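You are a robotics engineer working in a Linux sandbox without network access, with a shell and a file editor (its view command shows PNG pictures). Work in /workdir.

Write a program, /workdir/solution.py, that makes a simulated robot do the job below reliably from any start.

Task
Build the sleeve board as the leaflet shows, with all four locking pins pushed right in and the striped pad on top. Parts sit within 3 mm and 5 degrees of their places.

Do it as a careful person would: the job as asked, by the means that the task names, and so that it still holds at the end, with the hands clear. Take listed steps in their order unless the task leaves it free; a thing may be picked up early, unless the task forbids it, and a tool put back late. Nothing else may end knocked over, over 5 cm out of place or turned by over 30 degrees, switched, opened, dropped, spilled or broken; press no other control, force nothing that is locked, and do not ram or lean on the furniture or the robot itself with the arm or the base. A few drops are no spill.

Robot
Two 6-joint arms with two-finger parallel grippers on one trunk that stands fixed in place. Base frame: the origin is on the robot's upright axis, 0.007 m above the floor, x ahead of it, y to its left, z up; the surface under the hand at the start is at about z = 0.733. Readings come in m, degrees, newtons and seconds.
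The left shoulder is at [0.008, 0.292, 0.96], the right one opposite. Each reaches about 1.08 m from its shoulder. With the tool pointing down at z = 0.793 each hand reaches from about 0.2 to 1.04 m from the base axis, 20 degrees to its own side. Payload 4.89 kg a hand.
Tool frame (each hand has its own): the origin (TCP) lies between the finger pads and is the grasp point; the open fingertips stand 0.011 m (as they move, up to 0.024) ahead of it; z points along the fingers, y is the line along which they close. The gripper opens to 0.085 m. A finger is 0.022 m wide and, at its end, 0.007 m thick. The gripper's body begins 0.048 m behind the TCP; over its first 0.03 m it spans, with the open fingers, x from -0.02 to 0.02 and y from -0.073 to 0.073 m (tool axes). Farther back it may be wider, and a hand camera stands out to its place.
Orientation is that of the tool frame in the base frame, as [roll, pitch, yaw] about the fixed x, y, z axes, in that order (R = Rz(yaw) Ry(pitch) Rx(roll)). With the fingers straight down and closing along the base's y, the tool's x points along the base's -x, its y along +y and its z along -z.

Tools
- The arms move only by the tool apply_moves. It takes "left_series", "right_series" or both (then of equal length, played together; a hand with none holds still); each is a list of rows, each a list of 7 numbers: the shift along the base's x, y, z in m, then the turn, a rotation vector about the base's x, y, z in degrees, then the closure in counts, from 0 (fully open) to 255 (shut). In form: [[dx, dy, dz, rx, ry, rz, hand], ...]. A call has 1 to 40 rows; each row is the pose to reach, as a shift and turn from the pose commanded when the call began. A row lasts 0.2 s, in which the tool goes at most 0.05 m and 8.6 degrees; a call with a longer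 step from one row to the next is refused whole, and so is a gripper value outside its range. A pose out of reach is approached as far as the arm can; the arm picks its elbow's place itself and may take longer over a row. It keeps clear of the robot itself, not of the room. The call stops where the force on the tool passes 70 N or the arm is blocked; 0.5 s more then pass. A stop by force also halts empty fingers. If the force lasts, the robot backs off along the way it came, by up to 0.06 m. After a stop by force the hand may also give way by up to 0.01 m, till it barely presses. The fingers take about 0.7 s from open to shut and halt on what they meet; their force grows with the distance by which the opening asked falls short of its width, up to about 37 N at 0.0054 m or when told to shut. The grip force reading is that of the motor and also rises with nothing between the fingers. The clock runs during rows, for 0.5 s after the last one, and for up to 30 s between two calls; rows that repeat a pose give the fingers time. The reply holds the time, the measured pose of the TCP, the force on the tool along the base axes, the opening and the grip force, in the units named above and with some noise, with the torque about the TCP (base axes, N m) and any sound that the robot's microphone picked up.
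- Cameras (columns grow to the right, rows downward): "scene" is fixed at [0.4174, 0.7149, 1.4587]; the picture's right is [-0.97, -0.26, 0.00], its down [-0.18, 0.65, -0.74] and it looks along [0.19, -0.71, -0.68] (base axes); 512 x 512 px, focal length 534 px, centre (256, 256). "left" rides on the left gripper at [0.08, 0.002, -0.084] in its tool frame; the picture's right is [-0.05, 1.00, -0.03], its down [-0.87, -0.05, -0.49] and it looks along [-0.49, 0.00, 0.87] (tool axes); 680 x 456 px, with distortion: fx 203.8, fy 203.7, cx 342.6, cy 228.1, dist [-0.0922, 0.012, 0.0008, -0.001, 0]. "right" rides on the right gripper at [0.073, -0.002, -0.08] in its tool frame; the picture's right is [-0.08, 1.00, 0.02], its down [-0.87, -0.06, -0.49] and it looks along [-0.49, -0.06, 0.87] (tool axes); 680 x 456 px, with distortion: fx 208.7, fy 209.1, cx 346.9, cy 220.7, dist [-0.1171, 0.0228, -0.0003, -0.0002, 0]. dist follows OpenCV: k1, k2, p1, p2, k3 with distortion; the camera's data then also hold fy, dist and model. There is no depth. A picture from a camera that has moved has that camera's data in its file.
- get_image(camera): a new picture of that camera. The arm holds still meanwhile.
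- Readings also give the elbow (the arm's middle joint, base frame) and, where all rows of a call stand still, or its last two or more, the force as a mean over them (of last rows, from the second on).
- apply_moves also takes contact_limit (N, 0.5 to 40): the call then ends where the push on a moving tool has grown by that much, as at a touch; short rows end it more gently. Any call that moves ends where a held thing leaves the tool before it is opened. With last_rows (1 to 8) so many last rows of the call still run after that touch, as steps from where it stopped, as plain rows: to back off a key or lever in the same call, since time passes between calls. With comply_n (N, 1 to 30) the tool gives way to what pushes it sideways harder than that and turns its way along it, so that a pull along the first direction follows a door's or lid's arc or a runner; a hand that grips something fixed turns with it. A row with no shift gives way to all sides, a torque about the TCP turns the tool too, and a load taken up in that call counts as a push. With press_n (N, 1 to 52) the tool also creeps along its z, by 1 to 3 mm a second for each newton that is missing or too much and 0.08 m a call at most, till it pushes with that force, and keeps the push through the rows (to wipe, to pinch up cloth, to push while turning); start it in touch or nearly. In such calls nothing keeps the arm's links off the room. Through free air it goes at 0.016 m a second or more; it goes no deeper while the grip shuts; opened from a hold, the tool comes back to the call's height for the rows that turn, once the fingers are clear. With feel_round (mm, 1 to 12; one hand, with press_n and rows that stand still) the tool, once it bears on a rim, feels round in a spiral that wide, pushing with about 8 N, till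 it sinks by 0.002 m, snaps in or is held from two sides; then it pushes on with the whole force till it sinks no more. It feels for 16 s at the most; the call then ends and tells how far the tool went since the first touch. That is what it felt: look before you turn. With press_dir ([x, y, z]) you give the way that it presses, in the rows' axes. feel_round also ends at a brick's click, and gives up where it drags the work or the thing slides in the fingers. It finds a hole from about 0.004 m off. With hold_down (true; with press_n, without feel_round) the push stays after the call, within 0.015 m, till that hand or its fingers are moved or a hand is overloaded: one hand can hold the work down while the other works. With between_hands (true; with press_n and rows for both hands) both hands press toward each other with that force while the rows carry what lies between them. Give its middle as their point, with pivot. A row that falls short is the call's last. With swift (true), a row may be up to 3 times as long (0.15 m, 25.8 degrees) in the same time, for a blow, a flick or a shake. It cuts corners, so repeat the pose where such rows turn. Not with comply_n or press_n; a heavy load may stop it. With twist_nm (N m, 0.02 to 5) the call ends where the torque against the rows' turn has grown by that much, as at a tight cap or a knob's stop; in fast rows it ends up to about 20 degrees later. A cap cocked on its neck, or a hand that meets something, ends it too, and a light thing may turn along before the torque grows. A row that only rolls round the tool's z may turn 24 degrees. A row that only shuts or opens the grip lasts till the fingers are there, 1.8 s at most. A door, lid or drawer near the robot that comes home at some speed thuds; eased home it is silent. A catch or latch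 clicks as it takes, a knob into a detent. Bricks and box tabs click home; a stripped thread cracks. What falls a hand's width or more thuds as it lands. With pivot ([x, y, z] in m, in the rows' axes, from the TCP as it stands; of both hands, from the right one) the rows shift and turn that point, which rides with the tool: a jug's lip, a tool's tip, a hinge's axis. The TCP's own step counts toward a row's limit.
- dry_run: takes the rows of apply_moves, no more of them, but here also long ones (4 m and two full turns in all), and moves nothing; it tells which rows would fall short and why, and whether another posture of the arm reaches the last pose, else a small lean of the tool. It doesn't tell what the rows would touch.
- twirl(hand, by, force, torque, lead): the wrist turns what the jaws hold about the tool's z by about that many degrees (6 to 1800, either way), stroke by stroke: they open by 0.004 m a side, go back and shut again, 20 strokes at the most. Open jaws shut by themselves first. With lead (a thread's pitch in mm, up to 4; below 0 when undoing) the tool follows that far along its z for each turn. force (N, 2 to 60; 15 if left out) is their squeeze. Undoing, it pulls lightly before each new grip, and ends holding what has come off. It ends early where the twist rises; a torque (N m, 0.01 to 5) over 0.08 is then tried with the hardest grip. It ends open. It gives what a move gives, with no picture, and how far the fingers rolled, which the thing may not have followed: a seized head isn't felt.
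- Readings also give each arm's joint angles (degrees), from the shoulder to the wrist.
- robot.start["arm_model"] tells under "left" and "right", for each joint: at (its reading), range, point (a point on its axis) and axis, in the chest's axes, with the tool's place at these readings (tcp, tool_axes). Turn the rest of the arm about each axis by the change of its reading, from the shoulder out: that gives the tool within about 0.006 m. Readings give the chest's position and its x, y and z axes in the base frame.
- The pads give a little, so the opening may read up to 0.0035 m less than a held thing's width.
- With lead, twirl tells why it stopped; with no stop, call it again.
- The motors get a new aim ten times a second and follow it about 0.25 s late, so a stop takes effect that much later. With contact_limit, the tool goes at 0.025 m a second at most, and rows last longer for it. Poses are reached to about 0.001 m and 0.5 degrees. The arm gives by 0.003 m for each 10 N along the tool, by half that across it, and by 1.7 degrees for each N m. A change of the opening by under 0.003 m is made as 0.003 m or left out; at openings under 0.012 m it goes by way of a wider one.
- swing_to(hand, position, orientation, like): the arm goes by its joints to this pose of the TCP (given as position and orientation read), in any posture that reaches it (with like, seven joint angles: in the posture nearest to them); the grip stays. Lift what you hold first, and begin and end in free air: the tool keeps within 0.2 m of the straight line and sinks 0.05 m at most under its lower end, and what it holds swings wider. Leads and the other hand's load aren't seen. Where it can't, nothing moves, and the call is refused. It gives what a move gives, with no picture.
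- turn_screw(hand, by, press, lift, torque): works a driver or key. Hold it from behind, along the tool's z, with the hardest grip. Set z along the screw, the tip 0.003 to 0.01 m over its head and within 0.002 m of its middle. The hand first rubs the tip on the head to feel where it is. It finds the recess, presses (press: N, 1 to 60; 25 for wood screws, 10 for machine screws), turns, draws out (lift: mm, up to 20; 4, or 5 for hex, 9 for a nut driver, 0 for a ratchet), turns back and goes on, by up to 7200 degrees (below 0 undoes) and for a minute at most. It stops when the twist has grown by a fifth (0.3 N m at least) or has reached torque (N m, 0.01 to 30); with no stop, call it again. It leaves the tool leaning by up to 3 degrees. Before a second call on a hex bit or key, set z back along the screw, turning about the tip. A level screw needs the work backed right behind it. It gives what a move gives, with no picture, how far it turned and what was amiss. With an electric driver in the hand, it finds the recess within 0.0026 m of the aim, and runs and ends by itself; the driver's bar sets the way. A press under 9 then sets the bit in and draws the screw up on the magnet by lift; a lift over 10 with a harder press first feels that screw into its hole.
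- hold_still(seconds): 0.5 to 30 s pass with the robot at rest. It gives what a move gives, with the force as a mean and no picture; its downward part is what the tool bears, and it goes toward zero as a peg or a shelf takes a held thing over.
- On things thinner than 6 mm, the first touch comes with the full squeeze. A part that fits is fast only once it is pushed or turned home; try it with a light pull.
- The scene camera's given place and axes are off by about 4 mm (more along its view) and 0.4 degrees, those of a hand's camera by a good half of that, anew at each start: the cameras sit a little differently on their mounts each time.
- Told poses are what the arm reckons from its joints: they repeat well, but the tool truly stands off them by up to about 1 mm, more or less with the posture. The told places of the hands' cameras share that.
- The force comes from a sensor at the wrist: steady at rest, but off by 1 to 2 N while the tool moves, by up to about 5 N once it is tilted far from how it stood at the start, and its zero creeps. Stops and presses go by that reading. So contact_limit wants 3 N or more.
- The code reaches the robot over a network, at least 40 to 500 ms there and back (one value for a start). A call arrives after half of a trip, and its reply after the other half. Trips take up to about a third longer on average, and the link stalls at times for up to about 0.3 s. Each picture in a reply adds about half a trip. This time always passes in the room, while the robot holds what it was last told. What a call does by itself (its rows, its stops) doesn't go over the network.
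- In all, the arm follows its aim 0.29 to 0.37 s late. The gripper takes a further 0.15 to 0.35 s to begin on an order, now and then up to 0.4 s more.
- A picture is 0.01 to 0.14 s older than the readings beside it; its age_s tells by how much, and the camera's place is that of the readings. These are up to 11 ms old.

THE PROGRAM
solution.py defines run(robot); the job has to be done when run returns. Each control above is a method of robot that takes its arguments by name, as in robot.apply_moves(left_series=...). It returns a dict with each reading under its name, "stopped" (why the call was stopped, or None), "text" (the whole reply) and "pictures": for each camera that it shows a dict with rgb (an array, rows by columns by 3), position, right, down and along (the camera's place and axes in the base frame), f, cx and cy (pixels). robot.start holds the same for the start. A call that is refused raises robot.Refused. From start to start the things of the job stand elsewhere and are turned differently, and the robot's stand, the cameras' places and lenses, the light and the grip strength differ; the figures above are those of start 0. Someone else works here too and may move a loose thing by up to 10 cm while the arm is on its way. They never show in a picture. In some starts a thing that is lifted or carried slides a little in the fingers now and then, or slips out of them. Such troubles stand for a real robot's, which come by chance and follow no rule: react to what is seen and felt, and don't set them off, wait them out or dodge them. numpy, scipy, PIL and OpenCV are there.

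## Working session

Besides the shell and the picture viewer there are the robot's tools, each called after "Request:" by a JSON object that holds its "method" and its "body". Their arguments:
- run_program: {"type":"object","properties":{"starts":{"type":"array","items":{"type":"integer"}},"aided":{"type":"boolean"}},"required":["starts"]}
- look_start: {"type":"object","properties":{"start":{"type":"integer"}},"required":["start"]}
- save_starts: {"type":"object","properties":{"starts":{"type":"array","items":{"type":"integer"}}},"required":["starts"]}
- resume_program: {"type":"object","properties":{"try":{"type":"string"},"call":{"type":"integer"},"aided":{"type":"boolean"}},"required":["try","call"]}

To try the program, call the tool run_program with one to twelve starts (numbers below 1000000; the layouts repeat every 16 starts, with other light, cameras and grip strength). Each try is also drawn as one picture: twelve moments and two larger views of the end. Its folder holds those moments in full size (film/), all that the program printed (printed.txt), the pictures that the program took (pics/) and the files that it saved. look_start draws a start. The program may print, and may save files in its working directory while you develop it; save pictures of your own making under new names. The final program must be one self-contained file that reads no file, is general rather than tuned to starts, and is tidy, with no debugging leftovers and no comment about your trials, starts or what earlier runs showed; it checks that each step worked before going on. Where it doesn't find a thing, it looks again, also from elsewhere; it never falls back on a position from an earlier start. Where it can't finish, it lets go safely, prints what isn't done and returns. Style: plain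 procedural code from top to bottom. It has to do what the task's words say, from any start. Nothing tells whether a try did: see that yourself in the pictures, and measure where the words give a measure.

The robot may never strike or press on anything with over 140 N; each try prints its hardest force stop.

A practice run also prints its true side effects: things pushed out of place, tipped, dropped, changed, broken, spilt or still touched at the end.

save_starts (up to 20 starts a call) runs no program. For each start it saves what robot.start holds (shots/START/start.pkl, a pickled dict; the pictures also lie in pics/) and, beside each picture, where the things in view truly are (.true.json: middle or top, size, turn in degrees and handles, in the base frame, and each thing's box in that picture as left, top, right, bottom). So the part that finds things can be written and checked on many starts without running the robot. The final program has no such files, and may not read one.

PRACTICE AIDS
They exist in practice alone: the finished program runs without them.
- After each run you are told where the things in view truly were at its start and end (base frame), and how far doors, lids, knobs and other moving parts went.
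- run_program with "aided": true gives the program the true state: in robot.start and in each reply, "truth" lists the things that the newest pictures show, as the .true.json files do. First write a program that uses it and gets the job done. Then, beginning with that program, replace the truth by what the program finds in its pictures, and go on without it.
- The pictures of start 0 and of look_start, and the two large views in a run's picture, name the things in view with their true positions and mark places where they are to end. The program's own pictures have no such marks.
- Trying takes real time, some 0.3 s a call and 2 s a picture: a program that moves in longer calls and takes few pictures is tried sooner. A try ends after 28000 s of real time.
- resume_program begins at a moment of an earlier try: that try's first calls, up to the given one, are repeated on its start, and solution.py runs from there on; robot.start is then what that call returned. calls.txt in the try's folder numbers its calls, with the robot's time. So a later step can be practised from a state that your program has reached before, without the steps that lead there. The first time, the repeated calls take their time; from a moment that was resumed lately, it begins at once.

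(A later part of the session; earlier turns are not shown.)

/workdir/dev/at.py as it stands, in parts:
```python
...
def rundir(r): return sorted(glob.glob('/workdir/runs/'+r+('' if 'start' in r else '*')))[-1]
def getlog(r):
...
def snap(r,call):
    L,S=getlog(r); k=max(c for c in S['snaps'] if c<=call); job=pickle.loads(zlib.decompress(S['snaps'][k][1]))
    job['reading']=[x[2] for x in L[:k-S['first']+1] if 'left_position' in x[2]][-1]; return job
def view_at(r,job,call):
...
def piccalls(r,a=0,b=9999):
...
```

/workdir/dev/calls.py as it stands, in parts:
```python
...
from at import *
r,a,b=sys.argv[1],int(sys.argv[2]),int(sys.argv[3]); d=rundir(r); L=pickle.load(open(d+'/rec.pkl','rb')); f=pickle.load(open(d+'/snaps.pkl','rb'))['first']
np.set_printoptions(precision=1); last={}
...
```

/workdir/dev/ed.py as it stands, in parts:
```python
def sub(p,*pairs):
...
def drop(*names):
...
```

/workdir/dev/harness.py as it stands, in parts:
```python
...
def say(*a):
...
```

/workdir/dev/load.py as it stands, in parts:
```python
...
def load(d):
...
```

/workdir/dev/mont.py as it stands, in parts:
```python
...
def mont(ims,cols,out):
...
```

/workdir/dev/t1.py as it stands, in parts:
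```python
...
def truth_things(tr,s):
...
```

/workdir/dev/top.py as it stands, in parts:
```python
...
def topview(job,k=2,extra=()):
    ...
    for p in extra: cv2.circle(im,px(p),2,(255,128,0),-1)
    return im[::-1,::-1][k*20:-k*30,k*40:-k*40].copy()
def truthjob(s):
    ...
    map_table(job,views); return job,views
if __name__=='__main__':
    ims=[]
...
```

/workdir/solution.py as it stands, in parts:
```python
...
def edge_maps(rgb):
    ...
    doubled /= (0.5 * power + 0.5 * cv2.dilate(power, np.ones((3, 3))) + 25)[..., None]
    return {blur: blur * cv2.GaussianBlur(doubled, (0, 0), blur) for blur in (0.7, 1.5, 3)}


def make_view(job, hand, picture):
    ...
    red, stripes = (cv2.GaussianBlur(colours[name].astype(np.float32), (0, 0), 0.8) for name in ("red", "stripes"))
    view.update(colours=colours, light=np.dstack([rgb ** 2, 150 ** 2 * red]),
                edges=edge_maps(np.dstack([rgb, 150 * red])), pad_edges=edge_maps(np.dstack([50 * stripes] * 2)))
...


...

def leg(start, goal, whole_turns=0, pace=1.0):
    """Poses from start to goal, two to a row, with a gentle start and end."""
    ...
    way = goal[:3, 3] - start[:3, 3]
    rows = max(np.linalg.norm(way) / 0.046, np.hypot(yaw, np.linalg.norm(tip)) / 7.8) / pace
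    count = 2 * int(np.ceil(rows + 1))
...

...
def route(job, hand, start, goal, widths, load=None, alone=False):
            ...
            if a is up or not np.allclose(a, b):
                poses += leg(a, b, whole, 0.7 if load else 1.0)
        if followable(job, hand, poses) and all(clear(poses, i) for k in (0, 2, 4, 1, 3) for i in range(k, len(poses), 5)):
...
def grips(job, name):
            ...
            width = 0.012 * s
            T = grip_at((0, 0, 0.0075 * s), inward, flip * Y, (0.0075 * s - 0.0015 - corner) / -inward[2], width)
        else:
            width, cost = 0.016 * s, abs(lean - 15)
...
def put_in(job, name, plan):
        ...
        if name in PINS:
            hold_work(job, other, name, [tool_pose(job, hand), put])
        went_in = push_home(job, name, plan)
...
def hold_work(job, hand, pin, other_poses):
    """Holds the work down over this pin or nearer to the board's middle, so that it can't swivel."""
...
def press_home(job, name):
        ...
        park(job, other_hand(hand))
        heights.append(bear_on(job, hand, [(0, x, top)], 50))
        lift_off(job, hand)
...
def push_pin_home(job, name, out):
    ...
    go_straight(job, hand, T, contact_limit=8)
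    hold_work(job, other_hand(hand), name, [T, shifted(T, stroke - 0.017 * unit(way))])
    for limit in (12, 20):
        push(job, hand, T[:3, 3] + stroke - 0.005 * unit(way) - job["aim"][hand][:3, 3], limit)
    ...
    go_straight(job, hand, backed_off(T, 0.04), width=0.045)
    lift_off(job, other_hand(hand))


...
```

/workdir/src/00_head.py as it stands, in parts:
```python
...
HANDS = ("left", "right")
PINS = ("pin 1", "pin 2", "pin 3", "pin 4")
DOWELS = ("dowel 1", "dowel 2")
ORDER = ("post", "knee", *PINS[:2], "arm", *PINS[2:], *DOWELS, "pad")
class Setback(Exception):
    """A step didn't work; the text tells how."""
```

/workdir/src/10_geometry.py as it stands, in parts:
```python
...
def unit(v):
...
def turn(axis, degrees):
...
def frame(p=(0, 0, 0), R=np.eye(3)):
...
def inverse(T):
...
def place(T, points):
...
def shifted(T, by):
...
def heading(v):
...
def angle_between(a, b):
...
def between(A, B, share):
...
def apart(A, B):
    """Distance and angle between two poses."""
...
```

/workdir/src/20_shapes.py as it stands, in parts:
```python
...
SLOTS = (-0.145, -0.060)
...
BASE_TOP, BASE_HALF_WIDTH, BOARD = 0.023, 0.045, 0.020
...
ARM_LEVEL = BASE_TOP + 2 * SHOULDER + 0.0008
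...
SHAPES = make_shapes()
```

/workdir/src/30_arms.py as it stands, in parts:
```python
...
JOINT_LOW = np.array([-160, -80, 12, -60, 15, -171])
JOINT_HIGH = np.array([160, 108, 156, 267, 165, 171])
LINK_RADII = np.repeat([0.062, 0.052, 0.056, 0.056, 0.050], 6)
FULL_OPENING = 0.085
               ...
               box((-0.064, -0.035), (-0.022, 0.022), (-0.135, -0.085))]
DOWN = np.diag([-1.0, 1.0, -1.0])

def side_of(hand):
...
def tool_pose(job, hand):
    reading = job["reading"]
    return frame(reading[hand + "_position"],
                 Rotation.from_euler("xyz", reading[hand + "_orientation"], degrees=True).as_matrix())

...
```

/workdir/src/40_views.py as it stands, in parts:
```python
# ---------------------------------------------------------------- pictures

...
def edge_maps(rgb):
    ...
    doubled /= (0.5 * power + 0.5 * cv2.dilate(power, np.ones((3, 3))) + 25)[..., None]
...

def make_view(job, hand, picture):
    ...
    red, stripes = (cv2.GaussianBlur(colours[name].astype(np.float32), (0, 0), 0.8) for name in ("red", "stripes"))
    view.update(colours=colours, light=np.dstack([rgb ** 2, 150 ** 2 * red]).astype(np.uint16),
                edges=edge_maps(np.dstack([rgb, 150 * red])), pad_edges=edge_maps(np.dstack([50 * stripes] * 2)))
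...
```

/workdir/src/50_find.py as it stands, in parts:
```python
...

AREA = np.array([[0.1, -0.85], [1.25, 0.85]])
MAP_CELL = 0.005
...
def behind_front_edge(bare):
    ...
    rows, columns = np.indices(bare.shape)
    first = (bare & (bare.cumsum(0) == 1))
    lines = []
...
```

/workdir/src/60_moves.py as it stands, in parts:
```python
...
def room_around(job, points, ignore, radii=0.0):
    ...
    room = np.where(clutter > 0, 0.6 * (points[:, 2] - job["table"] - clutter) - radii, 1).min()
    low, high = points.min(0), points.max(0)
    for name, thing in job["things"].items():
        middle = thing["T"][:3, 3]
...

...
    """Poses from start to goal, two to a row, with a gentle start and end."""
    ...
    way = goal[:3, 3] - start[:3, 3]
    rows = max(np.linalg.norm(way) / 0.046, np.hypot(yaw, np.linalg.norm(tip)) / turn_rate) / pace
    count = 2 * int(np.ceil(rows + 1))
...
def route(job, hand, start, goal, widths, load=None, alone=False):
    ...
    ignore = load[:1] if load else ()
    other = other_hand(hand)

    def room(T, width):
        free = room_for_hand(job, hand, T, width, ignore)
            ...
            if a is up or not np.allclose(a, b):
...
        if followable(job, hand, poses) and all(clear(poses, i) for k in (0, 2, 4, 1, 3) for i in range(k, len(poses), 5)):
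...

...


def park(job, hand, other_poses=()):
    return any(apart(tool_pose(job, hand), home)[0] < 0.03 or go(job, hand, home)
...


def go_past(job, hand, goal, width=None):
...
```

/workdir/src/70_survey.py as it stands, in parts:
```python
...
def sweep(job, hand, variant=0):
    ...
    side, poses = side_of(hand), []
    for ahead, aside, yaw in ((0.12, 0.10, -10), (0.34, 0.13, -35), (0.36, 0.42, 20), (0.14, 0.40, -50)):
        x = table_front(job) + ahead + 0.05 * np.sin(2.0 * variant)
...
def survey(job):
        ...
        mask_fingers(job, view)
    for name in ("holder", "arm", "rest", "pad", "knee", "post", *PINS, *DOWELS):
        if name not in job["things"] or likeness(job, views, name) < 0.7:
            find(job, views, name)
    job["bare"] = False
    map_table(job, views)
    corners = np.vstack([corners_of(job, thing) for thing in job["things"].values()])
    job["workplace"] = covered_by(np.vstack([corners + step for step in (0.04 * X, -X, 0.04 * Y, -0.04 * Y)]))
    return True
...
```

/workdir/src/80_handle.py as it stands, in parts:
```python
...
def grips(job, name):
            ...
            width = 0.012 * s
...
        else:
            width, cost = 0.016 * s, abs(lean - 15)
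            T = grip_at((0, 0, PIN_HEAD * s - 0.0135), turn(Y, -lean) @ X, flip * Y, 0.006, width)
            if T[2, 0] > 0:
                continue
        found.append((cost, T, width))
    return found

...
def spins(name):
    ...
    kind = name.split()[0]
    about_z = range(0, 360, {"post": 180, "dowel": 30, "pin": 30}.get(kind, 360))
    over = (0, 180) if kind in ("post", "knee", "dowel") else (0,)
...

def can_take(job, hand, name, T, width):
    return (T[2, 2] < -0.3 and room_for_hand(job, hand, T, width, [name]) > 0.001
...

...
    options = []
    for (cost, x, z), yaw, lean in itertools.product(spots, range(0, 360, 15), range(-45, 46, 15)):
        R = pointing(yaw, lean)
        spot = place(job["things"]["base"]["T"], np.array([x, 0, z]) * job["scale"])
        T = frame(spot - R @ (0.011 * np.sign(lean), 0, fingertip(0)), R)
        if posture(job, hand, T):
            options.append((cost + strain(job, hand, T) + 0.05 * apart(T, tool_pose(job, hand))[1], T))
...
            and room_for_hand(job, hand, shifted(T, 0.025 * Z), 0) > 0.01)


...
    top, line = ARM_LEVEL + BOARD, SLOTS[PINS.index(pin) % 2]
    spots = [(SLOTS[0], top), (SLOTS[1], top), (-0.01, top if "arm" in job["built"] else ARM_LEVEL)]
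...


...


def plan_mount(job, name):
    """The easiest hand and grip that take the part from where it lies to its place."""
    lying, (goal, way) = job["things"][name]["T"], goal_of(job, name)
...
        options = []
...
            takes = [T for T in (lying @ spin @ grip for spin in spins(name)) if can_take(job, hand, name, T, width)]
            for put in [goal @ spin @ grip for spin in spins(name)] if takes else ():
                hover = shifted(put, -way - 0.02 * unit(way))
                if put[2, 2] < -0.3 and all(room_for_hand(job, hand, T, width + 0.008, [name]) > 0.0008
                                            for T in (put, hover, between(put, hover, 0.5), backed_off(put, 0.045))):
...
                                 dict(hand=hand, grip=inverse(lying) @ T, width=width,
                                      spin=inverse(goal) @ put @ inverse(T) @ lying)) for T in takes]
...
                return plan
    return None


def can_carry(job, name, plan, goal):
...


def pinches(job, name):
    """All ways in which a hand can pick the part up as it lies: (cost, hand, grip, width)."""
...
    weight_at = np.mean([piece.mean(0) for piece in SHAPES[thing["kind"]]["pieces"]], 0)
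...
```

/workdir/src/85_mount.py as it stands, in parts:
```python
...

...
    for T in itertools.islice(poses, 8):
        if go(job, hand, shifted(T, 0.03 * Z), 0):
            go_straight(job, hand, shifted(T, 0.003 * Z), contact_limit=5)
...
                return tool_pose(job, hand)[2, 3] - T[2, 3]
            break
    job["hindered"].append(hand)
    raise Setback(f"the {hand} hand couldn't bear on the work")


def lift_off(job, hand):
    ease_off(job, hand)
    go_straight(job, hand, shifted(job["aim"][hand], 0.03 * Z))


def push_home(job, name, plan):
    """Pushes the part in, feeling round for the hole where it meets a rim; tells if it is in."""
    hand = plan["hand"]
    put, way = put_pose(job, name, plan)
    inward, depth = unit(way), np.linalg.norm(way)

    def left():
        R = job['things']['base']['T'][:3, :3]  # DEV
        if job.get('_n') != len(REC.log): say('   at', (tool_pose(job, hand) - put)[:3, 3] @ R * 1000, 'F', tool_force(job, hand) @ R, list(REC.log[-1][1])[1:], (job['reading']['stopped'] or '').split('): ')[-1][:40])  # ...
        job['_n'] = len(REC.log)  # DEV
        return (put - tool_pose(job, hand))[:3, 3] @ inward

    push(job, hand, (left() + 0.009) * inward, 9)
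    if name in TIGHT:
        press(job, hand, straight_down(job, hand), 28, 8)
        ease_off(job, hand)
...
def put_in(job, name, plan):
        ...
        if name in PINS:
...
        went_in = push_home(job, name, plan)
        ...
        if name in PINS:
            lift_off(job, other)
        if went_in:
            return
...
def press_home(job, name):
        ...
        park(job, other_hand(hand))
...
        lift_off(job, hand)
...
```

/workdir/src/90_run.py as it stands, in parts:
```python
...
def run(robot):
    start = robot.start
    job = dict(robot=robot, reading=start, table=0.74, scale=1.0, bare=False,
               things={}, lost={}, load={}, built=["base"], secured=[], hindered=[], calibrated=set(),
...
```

View /workdir/v/a.png

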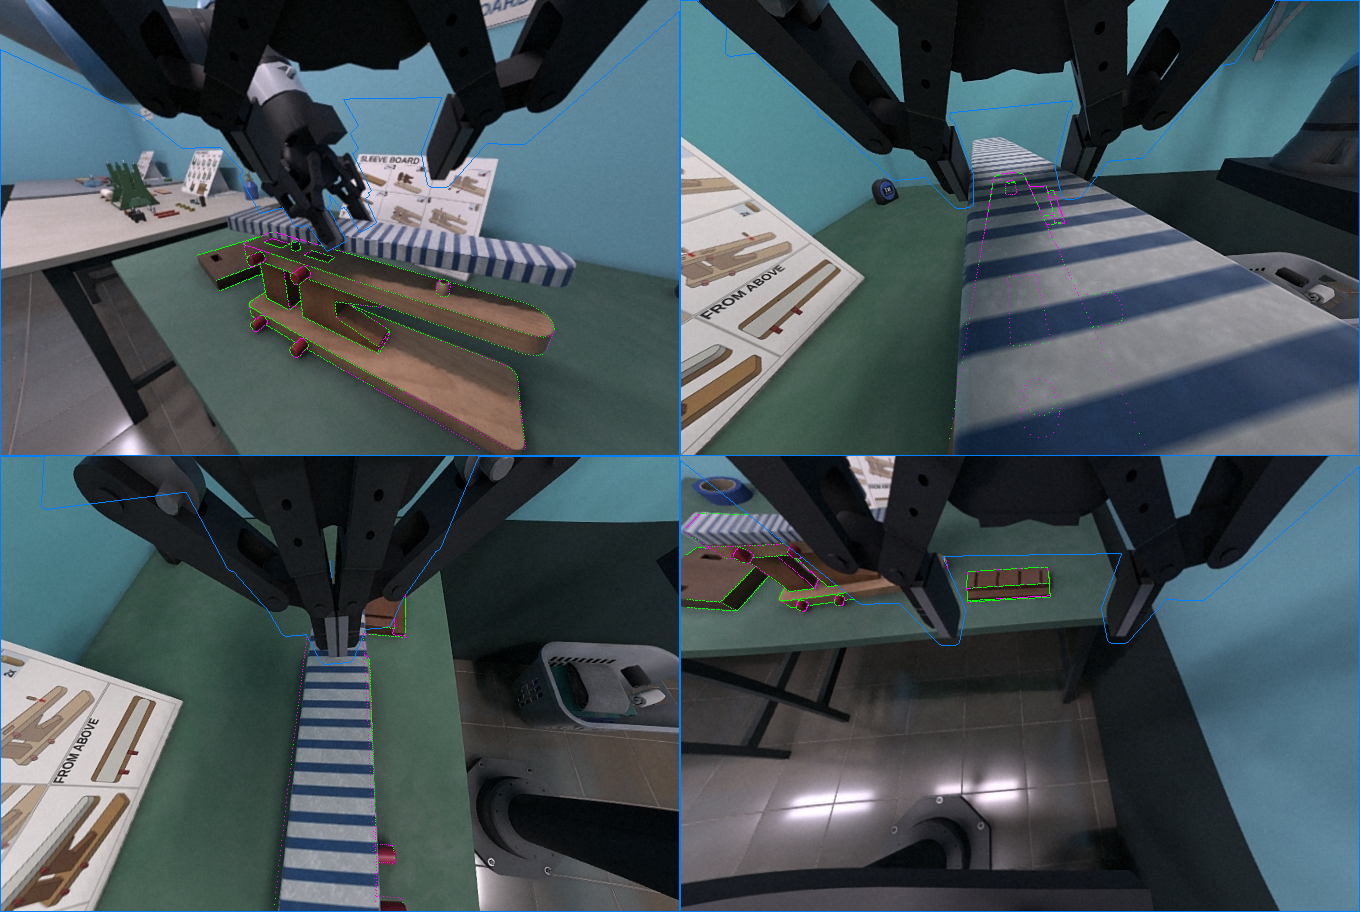

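```bash
cd /workdir && export OPENBLAS_NUM_THREADS=1 && python3 - <<'E'
import sys; sys.path.insert(0,'dev')
from ed import *
# memory
sub('40','''    return {blur: blur * cv2.GaussianBlur(doubled, (0, 0), blur) for blur in (0.7, 1.5, 3)}''',
'''    return {blur: np.rint(40 * blur * cv2.GaussianBlur(doubled, (0, 0), blur)).astype(np.int8) for blur in (0.7, 1.5, 3)}''',
'''light=np.dstack([rgb ** 2, 150 ** 2 * red]),''','''light=np.dstack([rgb ** 2, 150 ** 2 * red]).astype(np.uint16),''')
# dowel grips, pinches
sub('80','''            T = grip_at((0, 0, 0.0075 * s), inward, flip * Y, (0.0075 * s - 0.0015 - corner) / -inward[2], width)
''','''            aside = 0.011 * np.sign(lean) * (1 - abs(lean) / 50 + inward[2])
            T = grip_at((aside, 0, 0.0015 + corner), inward, flip * Y, 0, width)
''')
put('''
def able_hands(job):
    return [hand for hand in HANDS if job["hindered"].count(hand) < 2] or HANDS


def plan_mount(job, name):
    """The easiest hand and grip that take the part from where it lies to its place."""
    lying, (goal, way) = job["things"][name]["T"], goal_of(job, name)
    ways = sorted(grips(job, name), key=lambda g: g[0])
    for some in (ways[:10], ways[10:]):
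        options = []
        for (cost, grip, width), hand in itertools.product(some, able_hands(job)):
            takes = [T for T in (lying @ spin @ grip for spin in spins(name)) if can_take(job, hand, name, T, width)]
            for put in [goal @ spin @ grip for spin in spins(name)] if takes else ():
                hover = shifted(put, -way - 0.02 * unit(way))
                if put[2, 2] < -0.3 and all(room_for_hand(job, hand, T, width + 0.008, [name]) > 0.0008
                                            for T in (put, hover, between(put, hover, 0.5), backed_off(put, 0.045))):
                    options += [(cost + strain(job, hand, T) + strain(job, hand, hover), [hover, put],
                                 dict(hand=hand, grip=inverse(lying) @ T, width=width,
                                      spin=inverse(goal) @ put @ inverse(T) @ lying)) for T in takes]
        for _, poses, plan in sorted(options, key=lambda option: option[0])[:20]:
            held_down = name not in PINS or any(True for _ in holding_poses(job, other_hand(plan["hand"]), name, poses))
            if held_down and can_carry(job, name, plan, poses[0]):
                return plan
    return None


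def can_carry(job, name, plan, goal):
    """Whether there is a way to the goal for hand and part, and a place for the other hand meanwhile."""
    hand, start = plan["hand"], job["things"][name]["T"] @ plan["grip"]
    start = start if hand in job["load"] else shifted(start, 0.03 * Z)
    return (homes(job, other_hand(hand), [start, backed_off(start, 0.03), goal])[0][0] > 0.03
            and route(job, hand, start, goal, [plan["width"]] * 2, (name, inverse(plan["grip"])), alone=True))


def pinches(job, name):
    """All ways in which a hand can pick the part up as it lies: (cost, hand, grip, width)."""
    thing, s, found = job["things"][name], job["scale"], []
    weight_at = np.mean([piece.mean(0) for piece in SHAPES[thing["kind"]]["pieces"]], 0)
    for (point, closing, width), angle, spin in itertools.product(PINCHES[thing["kind"]], range(0, 360, 15), spins(name)):
        inward, up = turn(closing, angle) @ np.roll(closing, 1), (thing["T"] @ spin)[2, :3]
        if up @ inward > -0.45 or (width < 0.02 and abs(up @ closing) > 0.27):
            continue
        toward_up = np.sign(up @ np.cross(closing, inward)) * np.cross(closing, inward)
        for (beyond, aside), flip in itertools.product(((0.012, 0), (0.006, 0), (0.002, 0), (0.002, 0.006)), (1, -1)):
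            grip = spin @ grip_at(np.multiply(point, s) + aside * toward_up, inward, flip * closing, beyond, width * s)
            fingers = place(thing["T"] @ grip, hand_points(round(1000 * width * s) + 4))
            if distance_to(job, thing, fingers).min() > 0.0008:
                found += [(300 * np.linalg.norm(point - weight_at) + 1000 * (aside - beyond), hand, grip, width * s)
                          for hand in able_hands(job) if can_take(job, hand, name, thing["T"] @ grip, width * s)]
    return found
''', after='can_take')
put('''
def homes(job, hand, other_poses):
    """Poses in which a hand is out of the way, with their room from the other hand's poses; the best first."""
    poses = [frame((x, side_of(hand) * y, job["table"] + z), pointing())
             for x, y, z in ((0.36, 0.42, 0.30), (0.52, 0.46, 0.40), (0.36, 0.46, 0.60), (0.68, 0.46, 0.45))]
    rooms = [min([0.06] + [room_between_arms(job, hand, home, FULL_OPENING, T, FULL_OPENING) for T in other_poses])
             for home in poses]
    return sorted(zip(rooms, poses), key=lambda option: -option[0])


def park(job, hand, other_poses=()):
    return any(apart(tool_pose(job, hand), home)[0] < 0.03 or go(job, hand, home)
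               for _, home in homes(job, hand, other_poses))
''', after='go')
drop('hold_work','bear_on')
put('''
def bearing_poses(job, hand, spots, other_poses=()):
    """Poses that set the shut fingertips on one of these spots of the work (cost, x, height), the best first."""
    options = []
    for (cost, x, z), yaw, lean in itertools.product(spots, range(0, 360, 15), range(-45, 46, 15)):
        R = pointing(yaw, lean)
        spot = place(job["things"]["base"]["T"], np.array([x, 0, z]) * job["scale"])
        T = frame(spot - R @ (0.011 * np.sign(lean), 0, fingertip(0)), R)
        if posture(job, hand, T):
            options.append((cost + strain(job, hand, T) + 0.05 * apart(T, tool_pose(job, hand))[1], T))
    return (T for _, T in sorted(options, key=lambda option: option[0])
            if all(room_between_arms(job, hand, T, 0, pose, 0.03) > (0.02 if job["load"] else 0.03) for pose in other_poses)
            and room_for_hand(job, hand, shifted(T, 0.025 * Z), 0) > 0.01)


def holding_poses(job, hand, pin, other_poses):
    """Poses that hold the work down over this pin or nearer to the board's middle, so that it can't swivel."""
    top, line = ARM_LEVEL + BOARD, SLOTS[PINS.index(pin) % 2]
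    spots = [(SLOTS[0], top), (SLOTS[1], top), (-0.01, top if "arm" in job["built"] else ARM_LEVEL)]
    return bearing_poses(job, hand, [(200 * (x - line), x, z) for x, z in spots if x >= line], other_poses)
''', after='can_take')
put('''
def bear_on(job, hand, poses, hold):
    """Presses shut fingertips down at the first of the poses that it gets to; tells how high they stay."""
    for T in itertools.islice(poses, 8):
        if go(job, hand, shifted(T, 0.03 * Z), 0):
            go_straight(job, hand, shifted(T, 0.003 * Z), contact_limit=5)
            press(job, hand, straight_down(job, hand), 50, 6 if hold else 12, hold_down=hold)
            say('   bear', hand, tool_force(job, hand), (tool_pose(job, hand) - T)[2, 3] * 1000, angle_between(T[:3, 2], -Z))  # DEV
            if tool_force(job, hand)[2] > 20:
                return tool_pose(job, hand)[2, 3] - T[2, 3]
            break
    job["hindered"].append(hand)
    raise Setback(f"the {hand} hand couldn't bear on the work")


def secure(job, name):
    """Checks that a part which was put in is there, and gets it right home."""
    for attempt in range(3):
        out = None if attempt else standing_out(job, [take_view(job, hand) for hand in HANDS], name)
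        if out is None or (out > 0.002 and name in PINS):
            views = side_views(job, name)
            if not refit(job, views, resting(job, work(job))):
                look_for_work(job)
            out = standing_out(job, views, name)
        if out is None:
            job["built"].remove(name)
            lose(job, name)
            raise Setback(f"{name} isn't in its place")
        if (out < 0.002 and name not in TIGHT) or (name not in PINS and press_home(job, name) < 0.0015):
            job["secured"].append(name)
            return
        if name in PINS:
            push_pin_home(job, name, out)
''', after='line_up')
sub('85','hold_work(job, other, name, [tool_pose(job, hand), put])','bear_on(job, other, holding_poses(job, other, name, [tool_pose(job, hand), put]), hold=True)',
'''    hold_work(job, other_hand(hand), name, [T, shifted(T, stroke - 0.017 * unit(way))])
''','''    other = other_hand(hand)
    bear_on(job, other, holding_poses(job, other, name, [T, shifted(T, stroke - 0.017 * unit(way))]), hold=True)
''','''    lift_off(job, other_hand(hand))
''','''    lift_off(job, other)
''','heights.append(bear_on(job, hand, [(0, x, top)], 50))','heights.append(bear_on(job, hand, bearing_poses(job, hand, [(0, x, top)]), hold=False))')
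sub('60','''def leg(start, goal, whole_turns=0, pace=1.0):''','''def leg(start, goal, whole_turns=0, pace=1.0, turn_rate=7.8):''',
'np.linalg.norm(tip)) / 7.8) / pace','np.linalg.norm(tip)) / turn_rate) / pace',
'poses += leg(a, b, whole, 0.7 if load else 1.0)','poses += leg(a, b, whole, 0.7 if load else 1.0, 4 if load and load[0] in ("arm", "pad") else 7.8)')
E
cat > dev/fake.py <<'E'
"""fake.py run ...: planning test with an ideal robot. env SEEDS (perturbed copies), DROP (prob), V verbose"""
from top import *
import time, t1 as M
class Fake:
    class Refused(Exception): pass
    def __init__(s,job): s.job=job; s.r=dict(job['reading']); s.r['pictures']={}; s.t=0; s.grip=None; s.ymin=0; s.xmin=1
    def apply_moves(s,**k):
        h=next(h for h in HANDS if h+'_series' in k); rows=np.array(k[h+'_series']); A=s.job['aim'][h]; r=dict(s.r); s.t+=.2*len(rows)+.8
        for row in rows:
            T=frame(A[:3,3]+row[:3],turn(row[3:6],1)@A[:3,:3]); p,rad=arm_points(s.job,h,T,.05); s.ymin=min(s.ymin,(p[:,1]-rad).min()); s.xmin=min(s.xmin,p[rad==0,0].min())
        r[h+'_position']=T[:3,3]; r[h+'_orientation']=Rotation.from_matrix(T[:3,:3]).as_euler('xyz',degrees=True)
        w=FULL_OPENING*(1-row[6]/255)
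        if row[6]==255 and s.grip and s.grip[0]==h: w=s.grip[1]
        r[h+'_width']=w; r[h+'_force']=[0,0,k.get('press_n',0)]; r['stopped']=None; s.r=r; return r
V=os.environ.get('V'); notes=[]
M.say=lambda *a: (print(*a) if V else None); M._check=lambda *a:None; M.print=lambda *a: notes.append(str(a[0]))
M.take_view=lambda job,h:dict(hand=h); M.standing_out=lambda *a:0
def refit(job,views,g):
    if len(views)<2 and job['load'] and g['names'][0] not in job['built']: notes.append('noside '+g['names'][0])
    return True
M.refit=refit
_take,_let,_line=M.take,M.let_go,M.line_up
def take(job,n,p):
    T=job['things'][n]['T']@p['grip']; notes.append('%s%s:%s%d'%('MOVE ' if 'spot' in p else '',n[0]+n[-1],p['hand'][0],angle_between(T[:3,2],-Z)+.5)); job['robot'].grip=(p['hand'],p['width'])
    try: _take(job,n,p)
    except Setback: job['robot'].grip=None; raise
def let_go(job,h): job['robot'].grip=None; _let(job,h)
def line_up(job,n,p):
    if rng.random()<float(os.environ.get('DROP',0)):
        a,b=middle_of(job,n),put_pose(job,n,p)[0][:3,3]; th=job['things'][n]; L=LIES[th['kind']]; t=rng.random()
        for i in range(999):
            R=turn(Z,rng.random()*360 if SHAPES[th['kind']]['radius']<.15 else heading(th['T'][:,0])+10*rng.normal())@L[rng.integers(len(L))]; c=SHAPES[th['kind']]['corners']*job['scale']@R.T
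            T=frame(np.r_[(a+t*(b-a))[:2]+(.02+.001*i)*rng.normal(size=2),job['table']-c[:,2].min()],R)
            if room_for_thing(job,n,T)>0 and on_map(job['bare'],T[:3,3]): break
        th['T']=T; notes.append('DROP'); job['robot'].grip=None; del job['load'][p['hand']]; go_straight(job,p['hand'],shifted(job['aim'][p['hand']],.05*Z)); M.lose(job,n); raise Setback('')
    _line(job,n,p)
def push_home(job,n,p):
    put,way=put_pose(job,n,p); go_straight(job,p['hand'],shifted(put,-.5*way*(n in DOWELS))); return True
def set_down(job,n,p): go_straight(job,p['hand'],put_pose(job,n,p)[0]); job['things'][n]['T']=p['spot']; M.let_go(job,p['hand'])
def push(job,h,way,limit):
    if h in job['load']: go_straight(job,h,shifted(job['aim'][h],Z*(job['table']-corners_of(job,job['things'][job['load'][h][0]])[:,2].min())))
_lose=M.lose; kept={}
def lose(job,n): kept[n]=job['things'][n]; _lose(job,n)
def look_for(job,n):
    k=len(M.views_round(job,job['lost'][n])); job['things'][n]=kept[n]
    if k<3: notes.append(f'only {k} views')
for f in (take,let_go,push_home,set_down,push,lose,look_for,line_up): setattr(M,f.__name__,f)
def start(r,seed):
    global rng; rng=np.random.default_rng(seed+1000*int(r.split('start')[1])); d=rundir(r); S=pickle.load(open(d+'/snaps.pkl','rb')); k=min(S['snaps']); job=pickle.loads(zlib.decompress(S['snaps'][k][1]))
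    job['reading']=[x[2] for x in pickle.load(open(d+'/rec.pkl','rb'))[:k+1] if 'left_position' in x[2]][-1]; job.update(secured=[],hindered=[]); job['robot']=Fake(job)
    if seed:
        f=rng.uniform(.93,1.08)/job['scale']; dz=rng.uniform(.73,.75)-job['table']
        for t in job['things'].values(): t['T']=shifted(t['T'],Z*(dz+(f-1)*(t['T'][2,3]-job['table'])))
        job['scale']*=f; job['table']+=dz
        for i in range(int(os.environ.get('MOVED',0))):
            n=rng.choice(os.environ.get('WHO',','.join(ORDER)).split(',')); th=job['things'][n]
            for i in range(99):
                T=shifted(th['T'],turn(Z,rng.random()*360)@X*rng.uniform(.03,.1))
                if room_for_thing(job,n,T)>0.005 and on_map(job['bare'],corners_of(job,dict(th,T=T))).all():
                    if n in PINS: T=frame(np.r_[T[:2,3],job['table']+.0098*job['scale']],turn(Z,heading(T[:,2]))@LIES['pin'][0])
                    notes.append(f"({n} moved {(T-th['T'])[:2,3]})"); th['T']=T; break
    return job
if __name__=='__main__':
  for r in sys.argv[1:]:
    if 'start' not in r: r=os.path.basename(os.path.dirname([f for f in sorted(glob.glob(f'/workdir/runs/*/snaps.pkl')) if int(f.split('start')[1].split('/')[0])%16==int(r) and pickle.load(open(f,'rb'))['first']==0 and pickle.load(open(f,'rb'))['snaps']][-1]))
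    for seed in eval(os.environ.get('SEEDS','[0]')):
        notes.clear(); job=start(r,seed); t0=time.time(); M.build(job); M.withdraw(job); ok=len(job['secured'])==10
        short=[n for n in notes if n and (os.environ.get('ALL') or ':' not in n or 'MOVE' in n or int(n.split(':')[1][1:])>25)]
        print(r[9:],seed,'OK' if ok else 'FAIL','%ds y%.2f x%.2f'%(time.time()-t0,job['robot'].ymin,job['robot'].xmin),'; '.join(k+('' if c==1 else f' x{c}') for k,g in itertools.groupby(short) for c in [len(list(g))])[:260],flush=True)
E
(ALL=1 python3 dev/fake.py 0 2 4 5 > /tmp/f1 2>&1 & ALL=1 python3 dev/fake.py 7 8 10 12 > /tmp/f2 2>&1; wait); cat /tmp/f1 /tmp/f2
```

```text
0 0 FAIL 22s y-0.64 x0.24 pt:l0; ke:l14; p1:r15; p2:r15; am:l0; p3:r15; p4:r15; d1:l0; d2:r0; pd:r0
2 0 FAIL 21s y-0.60 x0.20 pt:l0; MOVE ke:l30; ke:l14; p1:r15; p2:r20; am:r0; p3:r15; p4:r15; d1:r0; d2:r0; pd:l35
4 0 FAIL 24s y-0.60 x0.20 pt:l0; ke:l14; p1:l15; p2:r20; am:l0; p3:r15; p4:l15; d1:r5; d2:r0; MOVE pd:l45; pd:r30
5 0 FAIL 157s y-0.66 x0.12 pt:l0; MOVE ke:l30; ke:l14; MOVE p1:l0; MOVE p1:r5 x7
Traceback (most recent call last):
  File "/workdir/dev/fake.py", line 67, in <module>
    notes.clear(); job=start(r,seed); t0=time.time(); M.build(job); M.withdraw(job); ok=len(job['secured'])==10
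                                                      ~~~~~~~^^^^^
  File "<string>", line 1730, in build
  File "<string>", line 1701, in mount
  File "/workdir/dev/fake.py", line 45, in look_for
    k=len(M.views_round(job,job['lost'][n])); job['things'][n]=kept[n]
                            ~~~~~~~~~~~^^^
KeyError: 'knee'
```

```bash
cd /workdir && export OPENBLAS_NUM_THREADS=1 && python3 - <<'E'
s=open('dev/fake.py').read()
s=s.replace("r[h+'_position']=T[:3,3];","r[h+'_position']=T[:3,3]-.003*Z*('press_n' in k);")
s=s.replace("    if seed:\n","    for c in sorted(S['snaps']):\n        for n,t in pickle.loads(zlib.decompress(S['snaps'][c][1]))['things'].items():\n            if n not in job['things']: job['things'][n]=truth_things([t for x in pickle.load(open(d+'/rec.pkl','rb'))[:k] for t in x[2].get('truth',[]) if KIND.get(t['name'])==n][:1],job['scale']).get(n,t)\n    if seed:\n")
s=s.replace("""    if 'start' not in r: r=os.path""","""    r=latest(r)
XXX""")
a,b=s.split('XXX'); line,rest=b.split('\n',1)
s=a.replace("if __name__","def latest(r): return r if 'start' in r else os.path"+line+"\nif __name__")+rest
open('dev/fake.py','w').write(s)
E
cat > /tmp/a.py <<'E'
import sys; sys.path.insert(0,'/workdir/dev')
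from fake import *
print(pickle.load(open('/workdir/shots/0/start.pkl','rb'))['arm_model']['left']['range'])
for s in sys.argv[1:]:
    job=start(latest(s),0)
    for n in ('post','knee'): job['things'][n]['T']=goal_of(job,n)[0]; job['built'].append(n)
    for name in PINS[:2]:
        lying,(goal,way)=job['things'][name]['T'],goal_of(job,name)
        print(s,name,lying[:3,3],goal[:3,3])
        for (cost,grip,width),hand in itertools.product(sorted(grips(job,name),key=lambda g:g[0]),HANDS):
            takes=[T for T in (lying@spin@grip for spin in spins(name)) if can_take(job,hand,name,T,width)]
            for put in [goal@spin@grip for spin in spins(name)]:
                hover=shifted(put,-way-.02*unit(way)); o=other_hand(hand)
                if put[2,2]<-.3 and all(room_for_hand(job,hand,T,width+.008,[name])>.0008 for T in (put,hover,between(put,hover,.5),backed_off(put,.045))):
                    print('  ',hand[0],round(np.degrees(np.arcsin(grip[2,2]))),[round(1000*homes(job,o,[T])[0][0]) for T in takes],round(1000*homes(job,o,[hover])[0][0]),len(list(holding_poses(job,o,name,[hover,put]))),end=';')
        print()
E
python3 /tmp/a.py 5 10
```

```text
[[-170.0, 170.0], [-95.0, 112.0], [0.0, 0.0], [2.0, 164.0], [-66.0, 273.0], [-170.0, 170.0], [-175.0, 175.0]]
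5 pin 1 [ 0.46 -0.27  0.75] [0.35 0.2  0.75]

5 pin 2 [ 0.53 -0.33  0.75] [0.35 0.12 0.75]

10 pin 1 [ 0.31 -0.21  0.77] [0.32 0.19 0.76]
   r 15 [] 25 15;   r 10 [] 37 4;   r 20 [] 14 24;   r 25 [] 8 73;   r 30 [] 9 108;   r 35 [] 16 117;   r 40 [] 26 108;
10 pin 2 [ 0.33 -0.37  0.77] [0.33 0.1  0.76]
   l 15 [11] 60 0;   r 15 [] 60 0;   l 10 [32] 60 0;   r 10 [] 60 0;   l 20 [-10] 60 32;   r 20 [] 60 21;   l 25 [-29] 60 189;   r 25 [] 60 153;   l 30 [-40] 60 235;   r 30 [] 60 201;   l 35 [-59] 60 248;   r 35 [] 60 228;   l 40 [-73] 60 254;   r 40 [] 60 241;
```

```bash
cd /workdir && export OPENBLAS_NUM_THREADS=1 && cat > /tmp/b.py <<'E'
import sys; sys.path.insert(0,'/workdir/dev')
from fake import *
ims=[]
for s in sys.argv[1:]:
    job=start(latest(s),0); ims.append(topview(job))
mont(ims,2,'/workdir/v/a.png')
E
sed -i 's/\[k\*20:-k\*30,/[k*30:-k*15,/' dev/top.py; python3 /tmp/b.py 5 10 7 12
```

```text
(no output)
```

View /workdir/v/a.png

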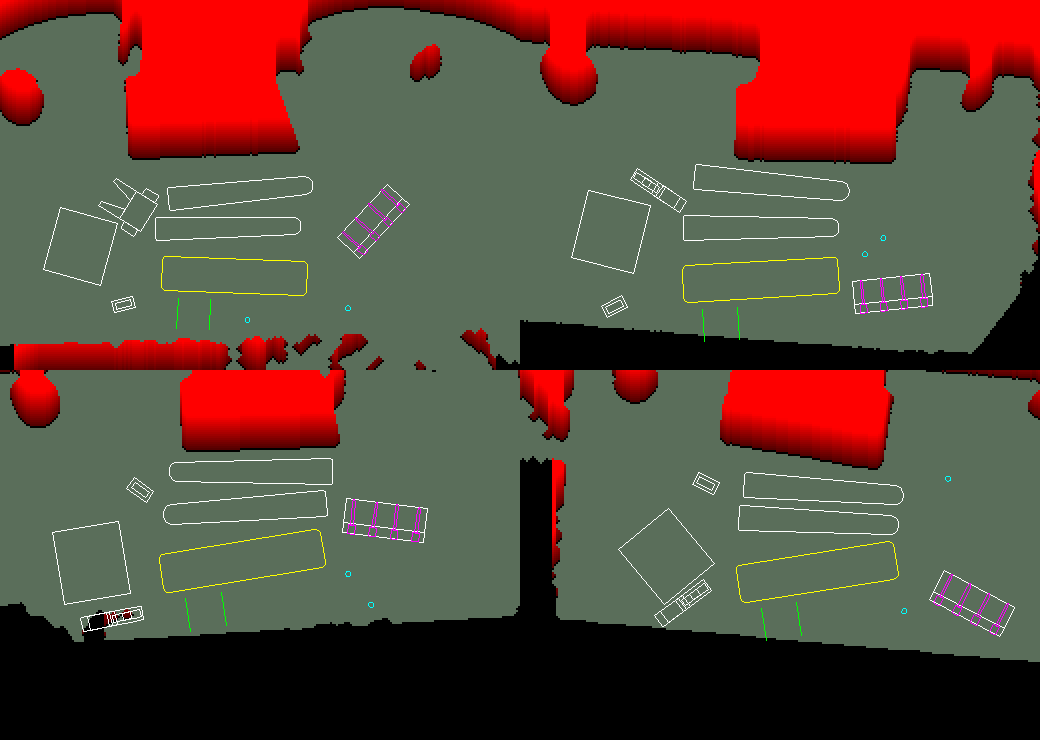

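```bash
cd /workdir && export OPENBLAS_NUM_THREADS=1 && cat > /tmp/c.py <<'E'
import sys; sys.path.insert(0,'/workdir/dev')
from at import *
ims=[]
for s in (14,12,15):
    p=pickle.load(open(f'/workdir/shots/{s}/start.pkl','rb'))['pictures']['scene']
    xs=np.arange(.35,-.15,-.002); ys=np.arange(.9,-.9,-.002); P=np.stack(np.meshgrid(xs,ys,[.7975],indexing='ij'),-1)[:,:,0]-p['position']
    d=P@p['along']; m=np.dstack([p['f']*(P@p['right'])/d+p['cx'],p['f']*(P@p['down'])/d+p['cy']]).astype(np.float32)
    im=cv2.remap(np.array(p['rgb'])[...,::-1].copy(),m,None,cv2.INTER_LINEAR); im=(255*(im/255)**.55).astype(np.uint8)
    for x in (0,.1,.2): im[int((.35-x)/.002),::6]=(0,255,255)
    for y in (-.7,-.5,0,.5): im[::6,int((.9-y)/.002)]=(0,255,255)
    ims.append(im)
mont(ims,1,'/workdir/v/a.png')
E
python3 /tmp/c.py
```

```text
(no output)
```

View /workdir/v/a.png

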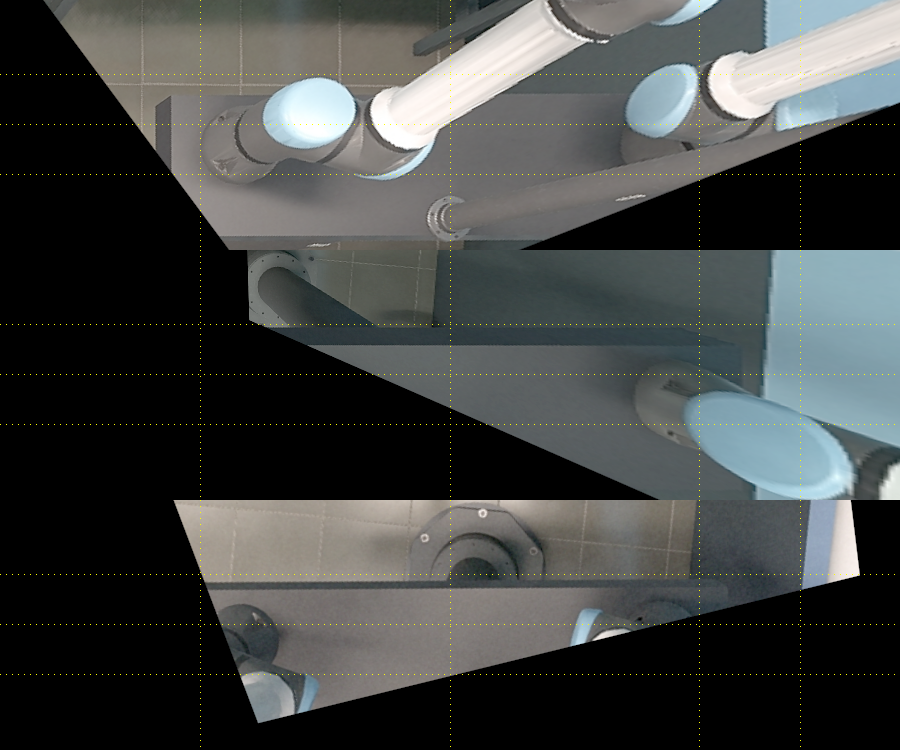

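```bash
cd /workdir && export OPENBLAS_NUM_THREADS=1 && cat > /tmp/d.py <<'E'
import sys; sys.path.insert(0,'/workdir/dev')
from fake import *
for s in sys.argv[1:]:
    r=latest(s); job=start(r,0); k=min(getlog(r)[1]['snaps']); views=[view_at(r,job,c) for c in piccalls(r,0,130) if 'right' in getlog(r)[0][c][2]['pictures']]
    best=[]
    I=[cv2.GaussianBlur(np.log(v['lens']['rgb'].astype(np.float32).sum(2)+9),(0,0),1) for v in views]
    for yaw in np.arange(-9,9.1,1.5):
        P=np.stack(np.meshgrid(np.arange(.3,.9,.03),np.arange(-1.0,-.55,.01),np.arange(.70,.95,.005),indexing='ij'),-1); P[...,1]+=np.tan(np.radians(yaw))*(P[...,0]-.5); sc=0
        for v,im in zip(views,I):
            a,oa=project(job,v,P+.006*Z); b,ob=project(job,v,P-.006*Z); sc=sc+((pixel_values(im,a)-pixel_values(im,b))*oa*ob).sum(0)
        i,j=np.unravel_index(sc.argmax(),sc.shape); best.append((round(float(sc.max())),float(yaw),round(-1+.01*i,2),round(.7+.005*j,3)))
    print(s,*max(best),'things min y %.2f'%min(corners_of(job,t)[:,1].min() for t in job['things'].values()),'table %.3f'%job['table'],flush=True)
E
python3 /tmp/d.py 0 2 4 5 7 8 10 12
```

```text
0 72 -4.5 -0.78 0.7 things min y -0.54 table 0.732
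2 52 4.5 -0.73 0.7 things min y -0.45 table 0.741
4 30 4.5 -0.69 0.705 things min y -0.44 table 0.738
5 79 3.0 -0.66 0.7 things min y -0.38 table 0.738
7 92 6.0 -0.74 0.71 things min y -0.42 table 0.748
8 82 4.5 -0.72 0.7 things min y -0.44 table 0.740
10 76 -4.5 -0.7 0.71 things min y -0.39 table 0.749
12 67 -4.5 -0.83 0.71 things min y -0.59 table 0.745
```

```bash
cd /workdir && export OPENBLAS_NUM_THREADS=1 && python3 - <<'E'
import sys; sys.path.insert(0,'dev')
from ed import *
sub('50','AREA = np.array([[0.1, -0.85]','AREA = np.array([[0.18, -0.85]','first = (bare & (bare.cumsum(0) == 1))','first = bare & (bare.cumsum(0) == 1) & (rows > 4)')
sub('30','JOINT_HIGH = np.array([160, 108, 156,','JOINT_HIGH = np.array([160, 108, 160,','DOWN = np.diag','TRUNK_FRONT, TRUNK_TOP = 0.16, 0.80\nDOWN = np.diag')
sub('60','''    low, high = points.min(0), points.max(0)
''','''    room = min(room, (np.maximum(points[:, 0] - TRUNK_FRONT, points[:, 2] - TRUNK_TOP) - radii).min() - 0.005,
               (np.minimum(points - job["bounds"][0], job["bounds"][1] - points)[:, :2].min(1) - radii).min())
    low, high = points.min(0), points.max(0)
''')
sub('90','bare=False,','bare=False, bounds=OWN_SPACE,')
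sub('30','TRUNK_FRONT, TRUNK_TOP = 0.16, 0.80\n','TRUNK_FRONT, TRUNK_TOP = 0.16, 0.80\nOWN_SPACE = np.array([(-0.5, -0.64, 0), (0.95, 0.64, 0)])\n')
sub('70','(0.36, 0.42, 20), (0.14, 0.40, -50)):','(0.36, 0.42, 20), (0.16, 0.42, -50), (0.04, 0.3, 0)):',
'''    for name in ("holder", "arm", "rest", "pad", "knee", "post", *PINS, *DOWELS):
        if name not in job["things"] or likeness(job, views, name) < 0.7:
            find(job, views, name)
    job["bare"] = False
    map_table(job, views)
    corners = np.vstack([corners_of(job, thing) for thing in job["things"].values()])
''','''    names = ("holder", "arm", "rest", "pad", "knee", "post", *PINS, *DOWELS)
    for variant in range(3):
        views += sweep(job, "right", variant) + sweep(job, "left", variant) if variant else []
        for name in names:
            if name not in job["things"] or likeness(job, views, name) < 0.7:
                find(job, views, name)
        job["bare"] = False
        map_table(job, views)
        if job["things"].keys() >= set(names):
            break
    corners = np.vstack([corners_of(job, thing) for thing in job["things"].values()])
    reach = np.vstack([OWN_SPACE, corners + (0.28, 0.21, 0), corners - (0, 0.21, 0)])
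    job["bounds"] = reach.min(0), reach.max(0)
''')
sub('80','''"dowel": 30, "pin": 30}''','''"dowel": 30, "pin": 15}''','(0.02 if job["load"] else 0.03)','(0.013 if job["load"] else 0.02)','[0][0] > 0.03','[0][0] > 0.02',
'''flip * Y, 0.006, width)
            if T[2, 0] > 0:
                continue
''','''flip * Y, 0.006, width)
            if T[2, 0] > 0:
                continue
            found.append((cost + 12, backed_off(T, 0.003), width))
''','for some in (ways[:10], ways[10:]):','for some in (ways[:12], ways[12:]):')
s=open('dev/fake.py').read()
s=s.replace("    if seed:\n","""    if 'bounds' not in job:
        for l in ('bare','top','clutter','workplace'): job[l]=job[l][16:]
        job['clutter'][:22]=0; corners=np.vstack([corners_of(job,t) for t in job['things'].values()]); reach=np.vstack([OWN_SPACE,corners+(.28,.21,0),corners-(0,.21,0)]); job['bounds']=reach.min(0),reach.max(0)
    if seed:\n""")
open('dev/fake.py','w').write(s)
E
(ALL=1 python3 dev/fake.py 5 0 2 4  > /tmp/f1 2>&1 & ALL=1 python3 dev/fake.py 10 7 8 12 > /tmp/f2 2>&1; wait); cat /tmp/f1 /tmp/f2
```

```text
Still running in the background as job /tmp/bash_jobs.1000/340f9c9da6c3 (pid 19171).
```

```bash
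cat /tmp/f1 /tmp/f2
```

```text
5 0 OK 41s y-0.57 x0.11 pt:l0; MOVE ke:l30; ke:l14; p1:r15; p2:r15; am:l0; p3:r15; p4:r15; d1:r0; d2:r0; pd:l0
0 0 OK 30s y-0.64 x0.24 pt:l0; ke:l14; p1:r15; p2:r15; am:l0; p3:r15; p4:r15; d1:l0; d2:r0; pd:r0
2 0 OK 26s y-0.60 x0.20 pt:l0; MOVE ke:l30; ke:l14; p1:r15; p2:r15; am:r0; p3:r15; p4:r15; d1:r0; d2:r0; pd:l35
4 0 OK 28s y-0.60 x0.20 pt:l0; ke:l14; p1:l15; p2:r15; am:l0; p3:r15; p4:r15; d1:r5; d2:r0; MOVE pd:l45; pd:r25
10 0 OK 28s y-0.60 x0.10 pt:l0; ke:l14; p1:r21; p2:l10; am:l0; p3:r18; p4:r21; d1:r0; d2:r0; pd:l0
7 0 OK 31s y-0.55 x0.25 pt:l0; ke:l13; p1:r15; p2:r15; am:l0; p3:r15; p4:r15; d1:r0; d2:r0; pd:l0
```

```bash
cd /workdir && export OPENBLAS_NUM_THREADS=1; kill -- -$(cat /tmp/bash_jobs.1000/340f9c9da6c3/pid); cat > /tmp/p.py <<'E'
import sys; sys.path.insert(0,'/workdir/dev')
from fake import *
import cProfile,pstats,signal
def h(*a): raise KeyboardInterrupt
signal.signal(signal.SIGALRM,h); signal.alarm(int(sys.argv[3])); job=start(latest(sys.argv[1]),int(sys.argv[2])); p=cProfile.Profile()
try: p.runcall(M.build,job)
except KeyboardInterrupt: pass
print(notes); st=pstats.Stats(p).stats
print(*['%s %d %.0fs;'%(k[2],v[0],v[3]) for k,v in sorted(st.items(),key=lambda x:-x[1][3])[:26]])
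E
python3 /tmp/p.py 8 0 60
```

```text
['pt:l0', 'ke:l14', 'p1:r15']
mount 4 70s; plan_move 2 64s; plan_mount 7 41s; room_for_hand 9681 30s; room_around 16303 28s; moves_to_table 4 24s; can_take 8734 24s; distance_to 67138 20s; pinches 2 13s; apart 46942 11s; <method 'reduce' of 'numpy.ufunc' objects> 1031235 10s; <built-in method builtins.all> 1618 10s; rotvec 48607 10s; <method 'max' of 'numpy.ndarray' objects> 287903 7s; _amax 287903 6s; angle_between 92770 6s; <genexpr> 2827 6s; norm 481684 6s; route 16 5s; blocker 1 5s; isclose 48877 4s; unit 192049 4s; <built-in method builtins.next> 42 4s; posture 20321 4s; put_in 3 4s; room 714 4s;
```

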